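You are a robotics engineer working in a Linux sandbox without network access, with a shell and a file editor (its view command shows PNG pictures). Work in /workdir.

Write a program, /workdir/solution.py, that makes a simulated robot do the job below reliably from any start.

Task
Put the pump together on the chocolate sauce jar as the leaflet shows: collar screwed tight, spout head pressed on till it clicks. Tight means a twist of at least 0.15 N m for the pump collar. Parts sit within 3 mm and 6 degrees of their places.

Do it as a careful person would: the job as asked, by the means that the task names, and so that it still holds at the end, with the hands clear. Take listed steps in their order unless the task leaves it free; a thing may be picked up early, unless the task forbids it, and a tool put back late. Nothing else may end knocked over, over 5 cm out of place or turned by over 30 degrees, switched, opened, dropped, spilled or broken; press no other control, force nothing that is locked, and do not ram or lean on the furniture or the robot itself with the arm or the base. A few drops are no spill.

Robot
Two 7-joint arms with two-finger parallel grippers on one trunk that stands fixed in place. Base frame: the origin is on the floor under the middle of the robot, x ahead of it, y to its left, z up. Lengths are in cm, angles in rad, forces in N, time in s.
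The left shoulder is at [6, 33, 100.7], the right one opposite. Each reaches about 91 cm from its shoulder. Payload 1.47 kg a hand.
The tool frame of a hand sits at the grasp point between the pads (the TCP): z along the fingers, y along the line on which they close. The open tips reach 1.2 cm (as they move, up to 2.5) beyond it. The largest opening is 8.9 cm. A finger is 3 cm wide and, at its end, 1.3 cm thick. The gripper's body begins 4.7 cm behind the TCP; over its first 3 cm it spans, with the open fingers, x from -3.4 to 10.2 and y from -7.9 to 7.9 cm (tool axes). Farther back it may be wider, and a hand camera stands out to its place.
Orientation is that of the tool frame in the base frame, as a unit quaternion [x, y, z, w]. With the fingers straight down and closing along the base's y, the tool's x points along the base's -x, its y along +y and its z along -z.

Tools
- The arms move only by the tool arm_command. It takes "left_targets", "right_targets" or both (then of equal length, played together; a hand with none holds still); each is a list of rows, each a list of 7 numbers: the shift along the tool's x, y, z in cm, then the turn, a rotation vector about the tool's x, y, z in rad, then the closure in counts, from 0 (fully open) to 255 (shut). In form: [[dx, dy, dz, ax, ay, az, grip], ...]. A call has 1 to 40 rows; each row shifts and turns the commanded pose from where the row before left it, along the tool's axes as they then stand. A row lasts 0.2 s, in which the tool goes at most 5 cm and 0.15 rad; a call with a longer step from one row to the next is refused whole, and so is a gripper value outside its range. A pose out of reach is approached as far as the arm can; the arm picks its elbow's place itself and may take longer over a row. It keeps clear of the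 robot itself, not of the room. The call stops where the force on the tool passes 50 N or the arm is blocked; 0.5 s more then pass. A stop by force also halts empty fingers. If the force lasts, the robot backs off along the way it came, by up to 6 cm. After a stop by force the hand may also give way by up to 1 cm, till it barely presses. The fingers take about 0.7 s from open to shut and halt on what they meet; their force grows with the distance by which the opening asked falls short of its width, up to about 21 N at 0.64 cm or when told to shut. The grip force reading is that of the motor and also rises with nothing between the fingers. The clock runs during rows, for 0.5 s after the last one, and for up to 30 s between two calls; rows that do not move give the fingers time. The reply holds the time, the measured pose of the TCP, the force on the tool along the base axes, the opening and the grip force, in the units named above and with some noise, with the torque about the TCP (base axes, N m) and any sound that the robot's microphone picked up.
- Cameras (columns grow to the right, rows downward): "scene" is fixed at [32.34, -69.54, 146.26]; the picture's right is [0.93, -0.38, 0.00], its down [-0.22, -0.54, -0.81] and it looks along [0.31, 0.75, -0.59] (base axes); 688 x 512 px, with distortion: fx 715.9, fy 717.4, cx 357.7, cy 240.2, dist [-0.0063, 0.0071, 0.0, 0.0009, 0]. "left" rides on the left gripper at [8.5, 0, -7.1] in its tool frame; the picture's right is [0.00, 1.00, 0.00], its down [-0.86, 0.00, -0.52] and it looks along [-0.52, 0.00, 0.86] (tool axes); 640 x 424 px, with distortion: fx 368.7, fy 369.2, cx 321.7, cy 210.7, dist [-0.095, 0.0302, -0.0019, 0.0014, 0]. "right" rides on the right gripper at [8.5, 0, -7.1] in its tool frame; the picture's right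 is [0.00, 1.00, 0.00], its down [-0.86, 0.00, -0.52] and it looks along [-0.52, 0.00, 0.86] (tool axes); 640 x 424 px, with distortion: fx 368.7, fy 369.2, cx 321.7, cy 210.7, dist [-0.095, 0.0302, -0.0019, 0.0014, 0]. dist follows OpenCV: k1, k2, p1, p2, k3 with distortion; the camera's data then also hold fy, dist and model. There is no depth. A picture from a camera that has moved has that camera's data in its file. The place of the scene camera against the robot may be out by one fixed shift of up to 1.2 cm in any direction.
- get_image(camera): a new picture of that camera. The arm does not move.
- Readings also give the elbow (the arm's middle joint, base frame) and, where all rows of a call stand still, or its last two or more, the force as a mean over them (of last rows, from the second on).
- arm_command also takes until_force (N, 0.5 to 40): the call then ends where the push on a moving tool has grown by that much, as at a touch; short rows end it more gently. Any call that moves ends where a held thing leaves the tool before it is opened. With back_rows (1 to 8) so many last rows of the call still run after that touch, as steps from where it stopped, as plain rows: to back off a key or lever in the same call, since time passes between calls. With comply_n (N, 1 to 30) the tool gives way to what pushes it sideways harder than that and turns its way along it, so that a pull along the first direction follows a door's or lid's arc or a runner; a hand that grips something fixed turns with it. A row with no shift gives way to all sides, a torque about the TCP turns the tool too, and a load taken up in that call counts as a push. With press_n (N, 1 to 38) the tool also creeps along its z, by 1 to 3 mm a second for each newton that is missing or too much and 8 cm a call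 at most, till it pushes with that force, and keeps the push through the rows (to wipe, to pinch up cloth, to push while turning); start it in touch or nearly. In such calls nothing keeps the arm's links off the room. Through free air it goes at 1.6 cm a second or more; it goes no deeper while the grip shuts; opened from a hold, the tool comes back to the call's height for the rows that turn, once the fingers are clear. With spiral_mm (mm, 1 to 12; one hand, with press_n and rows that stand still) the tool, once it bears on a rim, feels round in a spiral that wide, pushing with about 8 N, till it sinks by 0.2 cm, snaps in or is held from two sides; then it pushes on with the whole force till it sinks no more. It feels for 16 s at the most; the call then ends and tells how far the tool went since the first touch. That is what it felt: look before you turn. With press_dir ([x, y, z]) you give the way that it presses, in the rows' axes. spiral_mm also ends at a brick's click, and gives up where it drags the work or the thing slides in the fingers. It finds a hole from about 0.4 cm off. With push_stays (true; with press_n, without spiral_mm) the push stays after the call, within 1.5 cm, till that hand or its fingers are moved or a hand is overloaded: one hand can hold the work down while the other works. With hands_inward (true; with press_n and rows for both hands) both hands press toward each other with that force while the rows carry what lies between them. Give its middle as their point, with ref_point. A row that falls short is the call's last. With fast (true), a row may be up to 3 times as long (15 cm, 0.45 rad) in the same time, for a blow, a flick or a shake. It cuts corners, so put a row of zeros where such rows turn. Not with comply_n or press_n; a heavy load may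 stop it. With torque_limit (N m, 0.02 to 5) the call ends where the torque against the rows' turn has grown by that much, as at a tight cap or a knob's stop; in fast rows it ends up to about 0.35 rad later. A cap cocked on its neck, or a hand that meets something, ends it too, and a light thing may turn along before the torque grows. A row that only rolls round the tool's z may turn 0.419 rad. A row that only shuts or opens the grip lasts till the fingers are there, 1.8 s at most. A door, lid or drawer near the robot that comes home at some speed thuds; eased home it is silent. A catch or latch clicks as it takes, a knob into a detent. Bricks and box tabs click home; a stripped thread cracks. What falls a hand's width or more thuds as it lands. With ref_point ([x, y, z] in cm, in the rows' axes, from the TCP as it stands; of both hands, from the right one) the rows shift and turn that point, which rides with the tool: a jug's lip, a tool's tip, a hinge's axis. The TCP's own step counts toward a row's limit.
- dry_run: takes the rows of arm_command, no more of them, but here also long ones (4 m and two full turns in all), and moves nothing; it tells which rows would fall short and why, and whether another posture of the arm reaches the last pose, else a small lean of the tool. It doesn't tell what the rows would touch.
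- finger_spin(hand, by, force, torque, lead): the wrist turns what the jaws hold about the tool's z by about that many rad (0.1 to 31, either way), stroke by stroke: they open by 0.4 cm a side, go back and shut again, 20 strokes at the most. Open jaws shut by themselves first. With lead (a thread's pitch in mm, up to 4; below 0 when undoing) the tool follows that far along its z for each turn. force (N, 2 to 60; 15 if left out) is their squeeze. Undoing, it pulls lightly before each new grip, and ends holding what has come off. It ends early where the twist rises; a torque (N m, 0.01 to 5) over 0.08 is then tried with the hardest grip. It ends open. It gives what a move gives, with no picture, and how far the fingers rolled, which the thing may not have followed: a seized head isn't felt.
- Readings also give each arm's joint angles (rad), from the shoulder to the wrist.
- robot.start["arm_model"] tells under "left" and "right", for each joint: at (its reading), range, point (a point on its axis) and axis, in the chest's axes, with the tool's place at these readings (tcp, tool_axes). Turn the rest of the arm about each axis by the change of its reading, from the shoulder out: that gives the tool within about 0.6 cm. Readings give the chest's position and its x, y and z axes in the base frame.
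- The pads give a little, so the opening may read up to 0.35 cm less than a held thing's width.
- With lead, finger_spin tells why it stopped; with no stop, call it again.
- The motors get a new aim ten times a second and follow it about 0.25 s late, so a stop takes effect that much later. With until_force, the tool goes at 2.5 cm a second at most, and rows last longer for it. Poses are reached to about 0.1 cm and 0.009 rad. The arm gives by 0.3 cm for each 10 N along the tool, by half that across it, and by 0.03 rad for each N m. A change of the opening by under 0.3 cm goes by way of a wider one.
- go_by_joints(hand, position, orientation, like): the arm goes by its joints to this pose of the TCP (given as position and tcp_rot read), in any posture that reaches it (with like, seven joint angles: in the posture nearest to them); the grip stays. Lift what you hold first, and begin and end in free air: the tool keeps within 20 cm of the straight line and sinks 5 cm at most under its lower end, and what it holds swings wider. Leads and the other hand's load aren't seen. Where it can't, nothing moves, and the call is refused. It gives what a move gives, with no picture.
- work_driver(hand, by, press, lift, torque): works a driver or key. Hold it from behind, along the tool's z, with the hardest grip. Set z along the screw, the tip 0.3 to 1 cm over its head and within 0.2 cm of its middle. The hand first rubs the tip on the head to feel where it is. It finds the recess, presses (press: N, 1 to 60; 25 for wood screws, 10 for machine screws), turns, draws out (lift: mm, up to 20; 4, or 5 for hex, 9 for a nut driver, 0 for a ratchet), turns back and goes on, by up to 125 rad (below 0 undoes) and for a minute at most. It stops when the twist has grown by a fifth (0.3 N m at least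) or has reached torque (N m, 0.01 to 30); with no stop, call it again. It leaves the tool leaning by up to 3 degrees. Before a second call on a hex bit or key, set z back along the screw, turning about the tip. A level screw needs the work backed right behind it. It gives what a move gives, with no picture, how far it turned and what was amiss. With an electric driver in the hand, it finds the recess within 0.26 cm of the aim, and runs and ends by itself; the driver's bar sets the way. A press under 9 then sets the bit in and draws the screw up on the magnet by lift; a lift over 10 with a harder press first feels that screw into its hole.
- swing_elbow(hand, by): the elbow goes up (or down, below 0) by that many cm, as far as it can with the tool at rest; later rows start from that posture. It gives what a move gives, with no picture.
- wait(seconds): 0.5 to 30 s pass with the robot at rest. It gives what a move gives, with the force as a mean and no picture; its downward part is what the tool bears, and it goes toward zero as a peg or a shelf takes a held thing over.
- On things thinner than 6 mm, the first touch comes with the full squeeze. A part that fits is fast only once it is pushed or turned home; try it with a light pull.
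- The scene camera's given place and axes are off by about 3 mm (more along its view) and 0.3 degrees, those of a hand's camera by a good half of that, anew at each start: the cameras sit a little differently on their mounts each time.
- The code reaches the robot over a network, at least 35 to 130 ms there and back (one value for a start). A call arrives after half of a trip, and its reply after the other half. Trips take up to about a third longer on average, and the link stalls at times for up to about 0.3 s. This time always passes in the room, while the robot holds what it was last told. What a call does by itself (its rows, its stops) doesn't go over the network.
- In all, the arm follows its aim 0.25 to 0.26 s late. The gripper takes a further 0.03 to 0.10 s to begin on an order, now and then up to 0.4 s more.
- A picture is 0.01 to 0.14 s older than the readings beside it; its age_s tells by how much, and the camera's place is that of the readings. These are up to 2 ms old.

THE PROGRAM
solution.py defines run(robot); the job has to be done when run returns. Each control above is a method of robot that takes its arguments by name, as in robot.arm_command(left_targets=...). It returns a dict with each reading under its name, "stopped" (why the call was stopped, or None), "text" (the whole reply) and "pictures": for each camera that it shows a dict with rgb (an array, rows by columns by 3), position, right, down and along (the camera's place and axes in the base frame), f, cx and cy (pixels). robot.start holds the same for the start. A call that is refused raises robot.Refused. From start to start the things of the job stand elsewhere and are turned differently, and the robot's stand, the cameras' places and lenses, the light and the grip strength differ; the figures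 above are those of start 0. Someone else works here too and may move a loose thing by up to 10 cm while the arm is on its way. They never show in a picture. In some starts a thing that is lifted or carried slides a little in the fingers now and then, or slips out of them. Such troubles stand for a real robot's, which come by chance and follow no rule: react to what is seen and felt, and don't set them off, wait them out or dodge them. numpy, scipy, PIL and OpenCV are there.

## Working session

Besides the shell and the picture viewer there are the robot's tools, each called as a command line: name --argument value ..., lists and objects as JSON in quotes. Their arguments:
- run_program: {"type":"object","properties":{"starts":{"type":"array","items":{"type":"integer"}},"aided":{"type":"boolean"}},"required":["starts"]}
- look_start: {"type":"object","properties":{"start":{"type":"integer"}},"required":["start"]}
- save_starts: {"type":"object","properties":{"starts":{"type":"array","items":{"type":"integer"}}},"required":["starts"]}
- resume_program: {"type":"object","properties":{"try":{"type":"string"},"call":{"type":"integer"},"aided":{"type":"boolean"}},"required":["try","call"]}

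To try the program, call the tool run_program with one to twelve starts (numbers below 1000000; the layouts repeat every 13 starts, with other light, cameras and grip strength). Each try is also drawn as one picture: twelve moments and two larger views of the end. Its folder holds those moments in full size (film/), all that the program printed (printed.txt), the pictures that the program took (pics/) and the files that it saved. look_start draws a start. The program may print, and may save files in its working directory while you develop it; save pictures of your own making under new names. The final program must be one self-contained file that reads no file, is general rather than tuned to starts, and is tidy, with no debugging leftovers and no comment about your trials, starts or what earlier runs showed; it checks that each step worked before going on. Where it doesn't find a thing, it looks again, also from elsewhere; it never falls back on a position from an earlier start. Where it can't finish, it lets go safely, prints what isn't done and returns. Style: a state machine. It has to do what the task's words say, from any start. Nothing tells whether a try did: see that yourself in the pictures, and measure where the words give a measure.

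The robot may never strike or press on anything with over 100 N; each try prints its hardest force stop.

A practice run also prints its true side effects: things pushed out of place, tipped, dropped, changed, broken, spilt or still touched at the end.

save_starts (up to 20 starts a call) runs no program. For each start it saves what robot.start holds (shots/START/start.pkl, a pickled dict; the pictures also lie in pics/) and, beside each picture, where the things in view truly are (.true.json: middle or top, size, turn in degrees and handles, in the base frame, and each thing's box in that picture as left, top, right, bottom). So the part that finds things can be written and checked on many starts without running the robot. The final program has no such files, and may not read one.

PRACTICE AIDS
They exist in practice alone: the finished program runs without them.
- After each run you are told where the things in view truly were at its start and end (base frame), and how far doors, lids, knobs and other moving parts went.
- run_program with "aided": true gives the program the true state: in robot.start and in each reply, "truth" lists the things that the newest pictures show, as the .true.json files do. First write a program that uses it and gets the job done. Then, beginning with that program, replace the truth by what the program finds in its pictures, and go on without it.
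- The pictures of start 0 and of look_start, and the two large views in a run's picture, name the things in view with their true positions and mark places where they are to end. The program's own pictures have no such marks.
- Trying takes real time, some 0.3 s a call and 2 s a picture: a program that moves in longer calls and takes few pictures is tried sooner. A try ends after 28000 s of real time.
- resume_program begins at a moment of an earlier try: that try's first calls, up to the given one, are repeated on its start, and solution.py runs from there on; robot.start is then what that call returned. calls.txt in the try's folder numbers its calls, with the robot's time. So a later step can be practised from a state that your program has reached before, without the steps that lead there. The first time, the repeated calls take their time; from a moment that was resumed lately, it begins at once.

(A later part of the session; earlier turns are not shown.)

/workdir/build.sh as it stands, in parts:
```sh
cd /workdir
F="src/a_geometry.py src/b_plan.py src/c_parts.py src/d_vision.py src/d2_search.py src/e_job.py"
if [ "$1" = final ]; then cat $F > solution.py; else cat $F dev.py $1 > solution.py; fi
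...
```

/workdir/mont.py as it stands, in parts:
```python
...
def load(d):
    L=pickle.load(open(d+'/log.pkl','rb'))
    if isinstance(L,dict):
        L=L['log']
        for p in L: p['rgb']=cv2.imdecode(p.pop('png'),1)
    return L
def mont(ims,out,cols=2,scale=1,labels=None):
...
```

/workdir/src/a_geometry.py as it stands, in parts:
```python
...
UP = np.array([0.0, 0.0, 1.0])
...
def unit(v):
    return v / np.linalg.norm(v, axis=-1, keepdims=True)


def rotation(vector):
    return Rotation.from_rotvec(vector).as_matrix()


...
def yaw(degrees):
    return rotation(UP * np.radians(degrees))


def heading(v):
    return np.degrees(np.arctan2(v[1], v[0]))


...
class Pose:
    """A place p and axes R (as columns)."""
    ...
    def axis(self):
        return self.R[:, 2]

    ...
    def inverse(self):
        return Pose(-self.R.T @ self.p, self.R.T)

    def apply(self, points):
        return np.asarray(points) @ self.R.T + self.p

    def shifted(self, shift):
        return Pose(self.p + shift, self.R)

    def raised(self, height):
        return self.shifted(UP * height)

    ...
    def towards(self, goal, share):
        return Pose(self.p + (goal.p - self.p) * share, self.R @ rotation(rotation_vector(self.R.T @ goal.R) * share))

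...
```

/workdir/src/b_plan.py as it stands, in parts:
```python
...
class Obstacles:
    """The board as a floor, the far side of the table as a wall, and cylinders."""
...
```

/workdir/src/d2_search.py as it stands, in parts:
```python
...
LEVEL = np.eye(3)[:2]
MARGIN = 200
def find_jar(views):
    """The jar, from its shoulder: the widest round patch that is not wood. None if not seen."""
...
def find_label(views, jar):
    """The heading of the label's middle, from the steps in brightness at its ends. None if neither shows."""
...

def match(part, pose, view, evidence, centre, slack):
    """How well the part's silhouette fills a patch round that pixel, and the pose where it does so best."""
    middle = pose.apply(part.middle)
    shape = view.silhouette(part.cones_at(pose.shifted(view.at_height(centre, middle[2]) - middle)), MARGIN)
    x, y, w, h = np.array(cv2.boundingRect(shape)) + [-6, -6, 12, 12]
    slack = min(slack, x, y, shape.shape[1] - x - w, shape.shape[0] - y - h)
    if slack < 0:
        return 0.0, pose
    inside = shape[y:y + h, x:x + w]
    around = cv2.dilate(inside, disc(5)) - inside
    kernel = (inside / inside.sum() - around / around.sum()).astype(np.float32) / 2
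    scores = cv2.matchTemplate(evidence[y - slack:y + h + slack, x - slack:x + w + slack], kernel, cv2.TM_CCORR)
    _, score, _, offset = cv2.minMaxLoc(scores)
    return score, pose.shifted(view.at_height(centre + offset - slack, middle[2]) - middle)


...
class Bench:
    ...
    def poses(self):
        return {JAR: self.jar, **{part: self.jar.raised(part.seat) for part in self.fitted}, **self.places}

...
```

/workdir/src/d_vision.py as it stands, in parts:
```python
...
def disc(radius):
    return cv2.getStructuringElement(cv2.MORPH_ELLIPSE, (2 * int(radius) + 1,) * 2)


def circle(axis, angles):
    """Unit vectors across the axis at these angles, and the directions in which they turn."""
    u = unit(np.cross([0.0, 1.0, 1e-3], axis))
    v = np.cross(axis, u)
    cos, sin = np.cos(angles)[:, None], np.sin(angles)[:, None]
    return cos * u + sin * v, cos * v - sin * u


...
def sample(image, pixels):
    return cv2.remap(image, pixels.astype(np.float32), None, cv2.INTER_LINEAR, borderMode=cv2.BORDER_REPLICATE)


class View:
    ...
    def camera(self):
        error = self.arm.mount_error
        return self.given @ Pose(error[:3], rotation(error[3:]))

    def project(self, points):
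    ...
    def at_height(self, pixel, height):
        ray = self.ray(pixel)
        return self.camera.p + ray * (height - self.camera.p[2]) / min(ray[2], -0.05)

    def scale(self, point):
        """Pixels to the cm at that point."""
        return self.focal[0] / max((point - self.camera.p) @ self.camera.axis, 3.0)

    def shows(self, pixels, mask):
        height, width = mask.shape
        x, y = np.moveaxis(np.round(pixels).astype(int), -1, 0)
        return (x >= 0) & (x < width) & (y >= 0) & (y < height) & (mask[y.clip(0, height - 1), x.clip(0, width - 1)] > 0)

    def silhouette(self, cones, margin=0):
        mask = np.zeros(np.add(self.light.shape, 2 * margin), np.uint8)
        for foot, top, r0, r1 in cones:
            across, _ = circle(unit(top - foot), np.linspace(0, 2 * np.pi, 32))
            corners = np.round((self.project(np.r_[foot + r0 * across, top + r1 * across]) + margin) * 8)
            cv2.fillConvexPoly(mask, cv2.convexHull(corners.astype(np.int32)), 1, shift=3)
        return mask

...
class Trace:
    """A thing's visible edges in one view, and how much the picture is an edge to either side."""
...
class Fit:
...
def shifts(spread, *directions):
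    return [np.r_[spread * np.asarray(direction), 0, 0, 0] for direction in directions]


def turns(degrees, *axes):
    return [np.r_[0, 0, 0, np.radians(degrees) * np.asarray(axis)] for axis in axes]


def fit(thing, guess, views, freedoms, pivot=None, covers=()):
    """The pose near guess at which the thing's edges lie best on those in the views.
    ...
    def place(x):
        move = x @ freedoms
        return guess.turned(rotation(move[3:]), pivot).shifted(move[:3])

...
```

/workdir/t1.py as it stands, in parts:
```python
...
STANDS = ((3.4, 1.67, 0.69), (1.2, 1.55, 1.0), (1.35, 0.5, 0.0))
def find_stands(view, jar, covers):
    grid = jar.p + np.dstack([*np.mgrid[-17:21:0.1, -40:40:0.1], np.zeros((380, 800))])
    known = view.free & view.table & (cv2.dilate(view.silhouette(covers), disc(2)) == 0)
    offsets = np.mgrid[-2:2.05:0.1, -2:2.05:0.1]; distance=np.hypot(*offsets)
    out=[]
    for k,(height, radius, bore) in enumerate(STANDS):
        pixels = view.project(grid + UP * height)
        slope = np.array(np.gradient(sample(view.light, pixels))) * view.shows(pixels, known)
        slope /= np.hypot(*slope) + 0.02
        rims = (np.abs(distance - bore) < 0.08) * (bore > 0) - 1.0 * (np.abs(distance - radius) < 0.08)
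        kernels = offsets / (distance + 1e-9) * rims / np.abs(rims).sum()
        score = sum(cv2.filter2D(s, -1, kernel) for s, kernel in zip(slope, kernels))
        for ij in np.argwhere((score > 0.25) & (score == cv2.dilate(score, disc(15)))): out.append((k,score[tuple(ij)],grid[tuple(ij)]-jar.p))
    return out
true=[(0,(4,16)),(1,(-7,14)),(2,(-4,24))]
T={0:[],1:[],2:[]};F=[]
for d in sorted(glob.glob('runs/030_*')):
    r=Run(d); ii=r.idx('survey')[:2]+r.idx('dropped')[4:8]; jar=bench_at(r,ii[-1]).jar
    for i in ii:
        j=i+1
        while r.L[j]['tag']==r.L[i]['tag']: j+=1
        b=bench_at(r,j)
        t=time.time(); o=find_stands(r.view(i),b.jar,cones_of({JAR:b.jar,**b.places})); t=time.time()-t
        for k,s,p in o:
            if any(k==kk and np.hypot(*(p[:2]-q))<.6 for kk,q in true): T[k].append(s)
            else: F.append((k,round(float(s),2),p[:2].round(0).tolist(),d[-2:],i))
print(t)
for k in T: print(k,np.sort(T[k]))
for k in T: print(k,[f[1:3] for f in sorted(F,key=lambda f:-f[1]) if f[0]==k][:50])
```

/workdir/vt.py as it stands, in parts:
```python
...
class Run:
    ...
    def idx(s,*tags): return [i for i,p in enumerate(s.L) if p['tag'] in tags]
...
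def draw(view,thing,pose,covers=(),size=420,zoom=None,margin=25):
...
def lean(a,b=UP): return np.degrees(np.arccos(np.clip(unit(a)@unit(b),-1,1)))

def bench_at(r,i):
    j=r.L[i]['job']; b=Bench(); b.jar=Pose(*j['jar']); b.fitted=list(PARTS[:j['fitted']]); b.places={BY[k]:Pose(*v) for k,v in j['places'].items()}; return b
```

```bash
cd /workdir; cp -r src src_027; cat > src/c_parts.py <<'E'
# ---------------------------------------------------------------------------
# The things of the job. A thing's frame sits at the middle of its lower end, with z up
# as it is fitted; x points along the spout, or to the middle of the jar's label.
# ---------------------------------------------------------------------------


def turned_profile(*profile):
    """Cones (foot, top, foot radius, top radius) for a profile of (height, radius) pairs."""
    return [(UP * h0, UP * h1, r0, r1) for (h0, r0), (h1, r1) in zip(profile, profile[1:]) if h1 > h0]


@dataclass(frozen=True)
class Hold:
    """A place to hold a part: where the fingers cross its axis, its width there, and a cost."""
    height: float
    width: float
    cost: float = 0.0


@dataclass(eq=False)
class Thing:
    name: str
    colour: str
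    cones: list
    bores: list = field(default_factory=list)  # (height, radius) of the holes in its end faces
    rests: list = field(default_factory=list)  # (tip, roll) in degrees for the ways it can rest on the board
    holds: list = field(default_factory=list)
    tilt: float = 45.0  # the fingers' best tilt for fitting it
    entry: float = 0.0  # height of its origin over the jar's foot where it first meets the pump,
    release: float = 0.0  # below which the hand may let it go,
    seat: float = 0.0  # and once it is fitted

    @property
    def length(self):
        return max(top[2] for _, top, _, _ in self.cones)

    @property
    def middle(self):
        return UP * self.length / 2

    def looks_round(self, pose):
        """Whether turning it about the vertical would change nothing."""
        return abs(pose.axis[2]) > 0.99 and all(top[0] == 0 for _, top, _, _ in self.cones)

    def cones_at(self, pose):
        return [(pose.apply(foot), pose.apply(top), r0, r1) for foot, top, r0, r1 in self.cones]

    def cylinders(self, pose):
        return [(foot, top, max(r0, r1)) for foot, top, r0, r1 in self.cones_at(pose)]

    def spheres(self, pose):
        return np.array([[*(foot + (top - foot) * s), radius]
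                         for foot, top, radius in self.cylinders(pose)
                         for s in np.linspace(0, 1, 2 + int(np.linalg.norm(top - foot) / 2.5))])

    def lowest(self, pose):
        return min(end[2] - radius * np.linalg.norm(unit(top - foot)[:2])
                   for foot, top, r0, r1 in self.cones_at(pose) for end, radius in ((foot, r0), (top, r1)))

    def resting(self, tip, roll):
        """Its pose when rolled about its axis and tipped over towards x, resting on the origin."""
        R = rotation([0.0, np.radians(tip), 0.0]) @ yaw(roll)
        pose = Pose(-R @ self.middle, R)
        return pose.raised(-self.lowest(pose))

    def line_of(self, hold):
        """Points on the stretches of its axis where it is as wide as the hold."""
        return np.concatenate([np.linspace(foot, top, 30) for foot, top, r0, r1 in self.cones
                               if max(abs(2 * r0 - hold.width), abs(2 * r1 - hold.width)) < 0.15])

    def right_way_up(self, held):
        """A part's pose in the tool frame; the spring has no top, so either end will do."""
        if self is SPRING and held.axis[0] < held.axis[2]:
            return held @ Pose(UP * self.length, np.diag([-1.0, 1.0, -1.0]))
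        return held


def cones_of(poses, *without):
    return [cone for thing, pose in poses.items() if thing not in without for cone in thing.cones_at(pose)]


JAR_RADIUS = 5.58
JAR_SHOULDER = 11.62
LABEL_HEIGHTS = (3.4, 9.0)
LABEL_HALF_ANGLE = 78
NECK_TOP = 13.9
FLANGE_TOP = 14.9
BORE_RADIUS = 1.05
THREAD_PITCH = 0.3
THREAD_LENGTH = 0.9
SPOUT = [(np.array([1.0, 0, 1.75]), np.array([5.0, 0, 1.75]), 0.4, 0.4),
         (np.array([5.0, 0, 1.75]), np.array([6.0, 0, 0.85]), 0.4, 0.4)]
STANDS = ((3.4, 1.67, 0.69), (1.2, 1.55, 1.0), (1.35, 0.5, 0.0))  # height, radius and bore of the board's fittings

JAR = Thing(
    "jar", "any",
    turned_profile((0, JAR_RADIUS), (JAR_SHOULDER, JAR_RADIUS), (12.45, 4.8), (12.45, 1.77), (NECK_TOP, 1.77)))
BARREL = Thing(
    "barrel", "white",
    turned_profile((0, 0.5), (0.3, 0.67), (3.6, 0.67), (4.85, 1.4), (11.2, 1.4), (11.2, 1.8), (12.3, 1.8)),
    bores=[(12.3, 1.32)], rests=[(87, 0), (180, 0)],
    holds=[Hold(9.4, 2.8), Hold(8.6, 2.8, 0.3), Hold(12.0, 3.55, 0.5), Hold(6.0, 2.8, 0.2), Hold(1.8, 1.34, 1.0)],
    tilt=90, entry=NECK_TOP, release=7.6, seat=2.6)
SPRING = Thing(
    "spring", "metal", turned_profile((0, 0.88), (3.85, 0.88)),
    rests=[(0, 0), (90, 0)],
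    holds=[Hold(4.4, 1.77), Hold(3.6, 1.77, 0.2), Hold(1.9, 1.77), Hold(0.25, 1.77, 0.2)],
    entry=FLANGE_TOP, release=14.2, seat=7.9)
PLUNGER = Thing(
    "plunger", "red",
    turned_profile((0, 0.8), (0.25, 1.0), (1.25, 1.0), (1.25, 0.575), (8.3, 0.575), (8.5, 0.5)),
    rests=[(0, 0), (93, 0)],
    holds=[Hold(7.6, 1.13), Hold(5.5, 1.13, 0.2), Hold(3.2, 1.13, 0.3), Hold(0.3, 2.0, 0.3)],
    entry=FLANGE_TOP, release=13.0, seat=11.9)
COLLAR = Thing(
    "collar", "dark", turned_profile((0, 2.39), (2.9, 2.33)),
    bores=[(2.9, 0.645), (0, 1.95)], rests=[(0, 0), (90, 0), (180, 0)],
    holds=[Hold(3.25, 4.75), Hold(2.0, 4.75, 0.3), Hold(0.5, 4.75)],
    entry=20.4, release=13.6, seat=12.55)
HEAD = Thing(
    "spout head", "dark",
    turned_profile((0, 1.28), (2.4, 1.28), (2.4, 1.9), (2.85, 1.9), (3.1, 1.62)) + SPOUT,
    bores=[(0, 0.6)], rests=[(0, 0), (75.5, 75), (75.5, -75), (180, 0)],
    holds=[Hold(3.3, 3.75), Hold(3.8, 3.75, 0.3), Hold(2.0, 3.75, 0.3), Hold(0.0, 2.56, 0.3)],
    entry=20.4, release=19.0, seat=19.15)
PARTS = (BARREL, SPRING, PLUNGER, COLLAR, HEAD)


E
python3 - <<'E'
exec(open('/workdir/vt.py').read())
for roll in (72,73,74,75,76,77,78):
    P=HEAD.resting(75.5,roll); print(roll,P.p,[round(end[2]-r*np.linalg.norm(unit(t-f)[:2]),2) for f,t,r0,r1 in HEAD.cones_at(P) for end,r in((f,r0),(t,r1))],P.apply([2.2,0,1.55]))
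E
```

```text
72 [-1.5   0.    1.95] [np.float64(0.71), np.float64(1.31), np.float64(0.71), np.float64(0.82), np.float64(0.82), np.float64(1.16), np.float64(1.71), np.float64(0.51), np.float64(0.52), np.float64(-0.0)] [0.17 2.09 1.68]
73 [-1.5   0.    1.86] [np.float64(0.62), np.float64(1.22), np.float64(0.62), np.float64(0.73), np.float64(0.73), np.float64(1.06), np.float64(1.63), np.float64(0.5), np.float64(0.51), np.float64(0.0)] [0.16 2.1  1.62]
74 [-1.5   0.    1.76] [np.float64(0.52), np.float64(1.12), np.float64(0.52), np.float64(0.63), np.float64(0.63), np.float64(0.97), np.float64(1.55), np.float64(0.48), np.float64(0.49), np.float64(0.0)] [0.15 2.11 1.56]
75 [-1.5   0.    1.66] [np.float64(0.43), np.float64(1.03), np.float64(0.43), np.float64(0.54), np.float64(0.54), np.float64(0.87), np.float64(1.47), np.float64(0.46), np.float64(0.48), np.float64(0.0)] [0.14 2.13 1.5 ]
76 [-1.5   0.    1.57] [np.float64(0.33), np.float64(0.93), np.float64(0.33), np.float64(0.44), np.float64(0.44), np.float64(0.78), np.float64(1.38), np.float64(0.45), np.float64(0.46), np.float64(0.0)] [0.13 2.13 1.44]
77 [-1.5   0.    1.47] [np.float64(0.23), np.float64(0.83), np.float64(0.23), np.float64(0.35), np.float64(0.35), np.float64(0.68), np.float64(1.3), np.float64(0.43), np.float64(0.44), np.float64(0.0)] [0.12 2.14 1.38]
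78 [-1.5   0.    1.37] [np.float64(0.14), np.float64(0.74), np.float64(0.14), np.float64(0.25), np.float64(0.25), np.float64(0.58), np.float64(1.22), np.float64(0.41), np.float64(0.43), np.float64(0.0)] [0.11 2.15 1.32]
```

```bash
cd /workdir; sed -i 's/(75.5, 75), (75.5, -75)/(75.5, 79.5), (75.5, -79.5)/' src/c_parts.py; python3 - <<'E'
s=open('src/d2_search.py').read()
a=s.index('def match(')
head=s[:a]
new='''def find_stands(view, jar, covers):
    """Cylinders for the board's wooden fittings, found by the circles of their tops."""
    grid = jar.p + np.dstack([*np.mgrid[-15:18:0.1, -33:33:0.1], np.zeros((330, 660))])
    offsets = np.mgrid[-2:2.05:0.1, -2:2.05:0.1]
    distance, stands = np.hypot(*offsets), []
    for height, radius, bore in STANDS:
        hidden = cv2.dilate(view.silhouette(covers + [(*stand, stand[2]) for stand in stands]), disc(3))
        pixels = view.project(grid + UP * height)
        slopes = np.gradient(sample(view.light, pixels)) * view.shows(pixels, view.free & view.table & (hidden == 0))
        slopes /= np.hypot(*slopes) + 0.02
        rims = (np.abs(distance - bore) < 0.08) * np.sign(bore) - (np.abs(distance - radius) < 0.08)
        kernels = offsets / (distance + 1e-9) * rims / np.abs(rims).sum()
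        score = sum(cv2.filter2D(slope, -1, kernel) for slope, kernel in zip(slopes, kernels))
        stands += [(foot, foot + UP * height, radius)
                   for foot in grid[(score > 0.55) & (score == cv2.dilate(score, disc(15)))]]
    return stands


def match(part, pose, view, evidence, centre, slack):
    """How well the part's silhouette fills a patch round that pixel, and the pose where it does so best."""
    middle = pose.apply(part.middle)
    shape = view.silhouette(part.cones_at(pose.shifted(view.at_height(centre, middle[2]) - middle)), MARGIN)
    x, y, w, h = np.array(cv2.boundingRect(shape)) + [-6, -6, 12, 12]
    slack = min(slack, x, y, shape.shape[1] - x - w, shape.shape[0] - y - h)
    if slack < 0:
        return 0.0, pose
    inside = shape[y:y + h, x:x + w]
    around = cv2.dilate(inside, disc(5)) - inside
    kernel = (inside / inside.sum() - around / around.sum()).astype(np.float32) / 2
    scores = cv2.matchTemplate(evidence[y - slack:y + h + slack, x - slack:x + w + slack], kernel, cv2.TM_CCORR)
    _, score, _, offset = cv2.minMaxLoc(scores)
    return score, pose.shifted(view.at_height(centre + offset - slack, middle[2]) - middle)


def sightings(part, view, height, covers):
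    """(Score, pose) for the ways in which the part, resting at that height, matches a patch of its colour."""
    hidden = cv2.dilate(view.silhouette(covers + cones_of(view.carried)), disc(4))
    colour, known = view.colours[part.colour], view.free & view.table & (hidden == 0)
    evidence = np.pad((2 * colour - 1) * known, MARGIN).astype(np.float32)
    patches = cv2.morphologyEx(((colour > 0.5) & known).astype(np.uint8), cv2.MORPH_OPEN, disc(2))
    _, _, stats, centres = cv2.connectedComponentsWithStats(patches)
    rests, found = [part.resting(*rest) for rest in part.rests], []
    for (_, _, wide, tall, area), centre in zip(stats[1:], centres[1:]):
        if 1.5 < area / view.scale(view.at_height(centre, height + 2)) ** 2 < 130:
            for rest in rests:
                turned = [Pose(UP * height, yaw(turn)) @ rest for turn in range(0, 1 if part.looks_round(rest) else 360, 12)]
                found.append(max((match(part, pose, view, evidence, centre, max(wide, tall) // 2 + 4) for pose in turned),
                                 key=lambda way: way[0]))
    return found


class Bench:
    """What is known of the things: the jar, the parts fitted to it, and where the others are."""

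    def __init__(self):
        self.jar = None
        self.fitted = []
        self.places = {}
        self.stands = []

    @property
    def part(self):
        """The part whose turn it is."""
        return PARTS[len(self.fitted)]

    @property
    def floor(self):
        return self.jar.p[2]

    @property
    def far_edge(self):
        return self.jar.p[0] + 21

    @property
    def pump(self):
        return {JAR: self.jar, **{part: self.jar.raised(part.seat) for part in self.fitted}}

    @property
    def poses(self):
        return {**self.pump, **self.places}

    def obstacles(self, *without):
        return Obstacles(self.floor, self.far_edge + 4, self.stands + cylinders_of(self.poses, *without))

    def see_jar(self, views):
        """Bring the jar's place up to date, and tell whether it was seen."""
        def fitted_near(place):
            guess = Pose([*place[:2], self.floor], self.jar.R)
            return fit(JAR, guess, views, shifts(0.4, *LEVEL), covers=cones_of(self.poses, JAR))

        seen = fitted_near(self.jar.p)
        if not seen.good and (elsewhere := find_jar(views)):
            seen = fitted_near(elsewhere.p)
        if seen.good:
            self.jar = seen.pose
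        return seen.good

    def see_label(self, views):
        label = find_label(views, self.jar)
        if label is not None:
            self.jar = Pose(self.jar.p, yaw(label))
        return label is not None

    def see_stands(self, views):
        for view in views:
            found = find_stands(view, self.jar, cones_of(self.poses))
            self.stands = found + [stand for stand in self.stands
                                   if all(np.linalg.norm(stand[0] - new[0]) > 2.5 for new in found)]

    def see_loose(self, part, views):
        """Bring a loose part's place up to date, and tell whether it was seen."""
        expected = [self.places.pop(part)] if part in self.places else []
        covers = cones_of(self.poses)
        found = sorted((way for view in views for way in sightings(part, view, self.floor, covers)),
                       key=lambda way: -way[0])
        guesses = expected + [pose for score, pose in found if score > 0.3 and pose.p[0] < self.far_edge + 4][:10]
        if not guesses:
            return False

        def fitted_near(guess, *freedoms):
            spin = [] if part.looks_round(guess) else turns(6, UP)
            return fit(part, guess, views, [*shifts(0.4, *LEVEL), *spin, *freedoms], guess.apply(part.middle), covers)

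        fits = [fitted_near(guess) for guess in guesses]
        best = max(fits, key=lambda one: one.quality + one.good + 0.1 * bool(expected and one is fits[0]))
        if best.support < 0.8:
            askew = fitted_near(best.pose, *shifts(0.7, UP), *turns(8, *LEVEL)[:2 if part is HEAD else 0])
            best = askew if askew.support > best.support + 0.15 else best
        if best.good:
            self.places[part] = best.pose
        return best.good

    def see_on_pump(self, part, view):
        """The part's pose if it stands on the pump, fitted or not; else None."""
        covers = cones_of(self.poses, part)
        freedoms = shifts(0.4, UP) + shifts(0.15, *(LEVEL if view.camera.axis[2] < -0.9 else [view.camera.R[:, 0]]))
        if part is HEAD:
            freedoms += turns(10, UP)
        fits = [fit(part, Pose(self.jar.p + UP * height, yaw(turn)), [view], freedoms, covers=covers)
                for height in (part.seat, part.seat + 0.9) for turn in range(0, 360, 20 if part is HEAD else 360)]
        best = max(fits, key=lambda one: one.quality)
        return best.pose if best.good and best.pose.p[2] > self.floor + part.seat - 0.6 else None

    def see_spring_in_barrel(self, view):
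        """Whether coils streak the far wall of the bore, which is smooth while the barrel is empty."""
        away = heading(self.jar.p - view.camera.p)
        outward = circle(UP, np.radians(away + np.arange(-60, 61, 5)))[0]
        wall = self.jar.p + BORE_RADIUS * outward + (SPRING.seat + np.linspace(2.0, 4.2, 23))[:, None, None] * UP
        streaks = np.abs(view.light - cv2.GaussianBlur(view.light, (0, 0), 1.5))
        return np.percentile(sample(streaks, view.project(wall)), 80) > 0.04

    def see_rod_tip(self, views):
        guess = self.poses[PLUNGER]
        seen = fit(PLUNGER, guess, views, shifts(0.2, *LEVEL, UP) + turns(1.5, *LEVEL),
                   guess.apply(PLUNGER.middle), cones_of(self.poses, PLUNGER))
        return (seen.pose if seen.good else guess).apply(UP * PLUNGER.length)

    def see_in_hand(self, arm, views):
        """The held part in the tool frame, or None. The pictures count the more, the more it has slid."""
        tool, part = arm.pose, arm.load.part
        before, (x, y, z), pads = tool @ arm.load.held, tool.R.T, tool.apply(UP)

        def fitted_near(guess, spread):
            freedoms = shifts(0.25 * spread, x, z) + shifts(0.06, y) + turns(3.5 * spread, y)
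            return fit(part, guess, views, freedoms + (turns(4, UP) if part is HEAD else []),
                       pads, cones_of(self.poses, part))

        best = fitted_near(before, 1)
        if best.support < 0.68:
            slid = [fitted_near(before.turned(rotation(y * np.radians(swing)), pads).shifted(x * across + z * out), 2)
                    for swing in range(-30, 31, 15) for across in (-1.2, 0, 1.2) for out in (0, 1.3)]
            best = fitted_near(max([best, *slid], key=lambda one: one.quality).pose, 1)
        slide = np.linalg.norm(best.pose.p - before.p)
        return tool.inverse() @ before.towards(best.pose, slide ** 2 / (slide ** 2 + 0.2 ** 2)) if best.good else None
'''
open('src/d2_search.py','w').write(head+new)
s=open('src/c_parts.py').read()
s=s.replace('''def cones_of(poses, *without):
    return [cone for thing, pose in poses.items() if thing not in without for cone in thing.cones_at(pose)]
''','''def cones_of(poses, *without):
    return [cone for thing, pose in poses.items() if thing not in without for cone in thing.cones_at(pose)]


def cylinders_of(poses, *without):
    return [(foot, top, max(r0, r1)) for foot, top, r0, r1 in cones_of(poses, *without)]
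''')
s=s.replace('''    def cylinders(self, pose):
        return [(foot, top, max(r0, r1)) for foot, top, r0, r1 in self.cones_at(pose)]

''','').replace("for foot, top, radius in self.cylinders(pose)","for foot, top, radius in cylinders_of({self: pose})")
open('src/c_parts.py','w').write(s)
E
cat > t3.py <<'E'
exec(open('/workdir/vt.py').read())
ims=[];lab=[]
for s in (1,2,4,8,9,10,12,13):
    r=Run(f'runs/030_start{s}'); ii=r.idx('dropped')[-4:]; V=[r.view(i) for i in ii]; B=bench_at(r,ii[0]); B.fitted=[]
    t=time.time(); ok=B.see_loose(HEAD,V); t=time.time()-t; tr=r.L[ii[-1]]['truth']['spout head']
    if not ok: print(s,'not found',t); continue
    P=B.places[HEAD]
    f=fit(HEAD,P,V,shifts(.3,X,Y,Z)+turns(5,X,Y,Z),P.apply(HEAD.middle),cones_of(B.poses,HEAD)); Q=f.pose
    print(s,'%.1fs'%t,'err',P.apply([2.2,0,1.55])-tr['centre'],'tip %.1f spoutdip %.1f'%(lean(P.axis),lean(P.R[:,0])-90),'free: %.2f tip %.1f dip %.1f low %.2f'%(f.support,lean(Q.axis),lean(Q.R[:,0])-90,HEAD.lowest(Q)-B.floor))
    v=max(V,key=lambda v:len(Trace(v,HEAD,P,cones_of(B.poses,HEAD),4).points)); ims.append(draw(v,HEAD,P,size=380)); lab.append(s)
mont(ims,'v/a.png',4,1,lab)
E
python3 t3.py
```

```text
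1 7.7s err [-0.11  0.07 -0.09] tip 75.5 spoutdip 10.2 free: 0.94 tip 75.7 dip 10.3 low 0.08
2 not found 0.7930676937103271
4 not found 0.07332563400268555
8 not found 2.2825815677642822
9 8.2s err [-0.08  0.07 -0.03] tip 75.5 spoutdip 10.2 free: 0.91 tip 74.8 dip 8.6 low -0.01
10 7.2s err [-0.08  0.03 -0.04] tip 75.5 spoutdip 10.2 free: 0.96 tip 75.9 dip 9.5 low 0.07
12 8.6s err [-0.04  0.09 -0.01] tip 75.5 spoutdip 10.2 free: 0.94 tip 75.6 dip 10.4 low -0.14
13 11.1s err [ 0.07  0.01 -0.06] tip 75.5 spoutdip 10.2 free: 0.86 tip 73.5 dip 9.2 low -0.13
```

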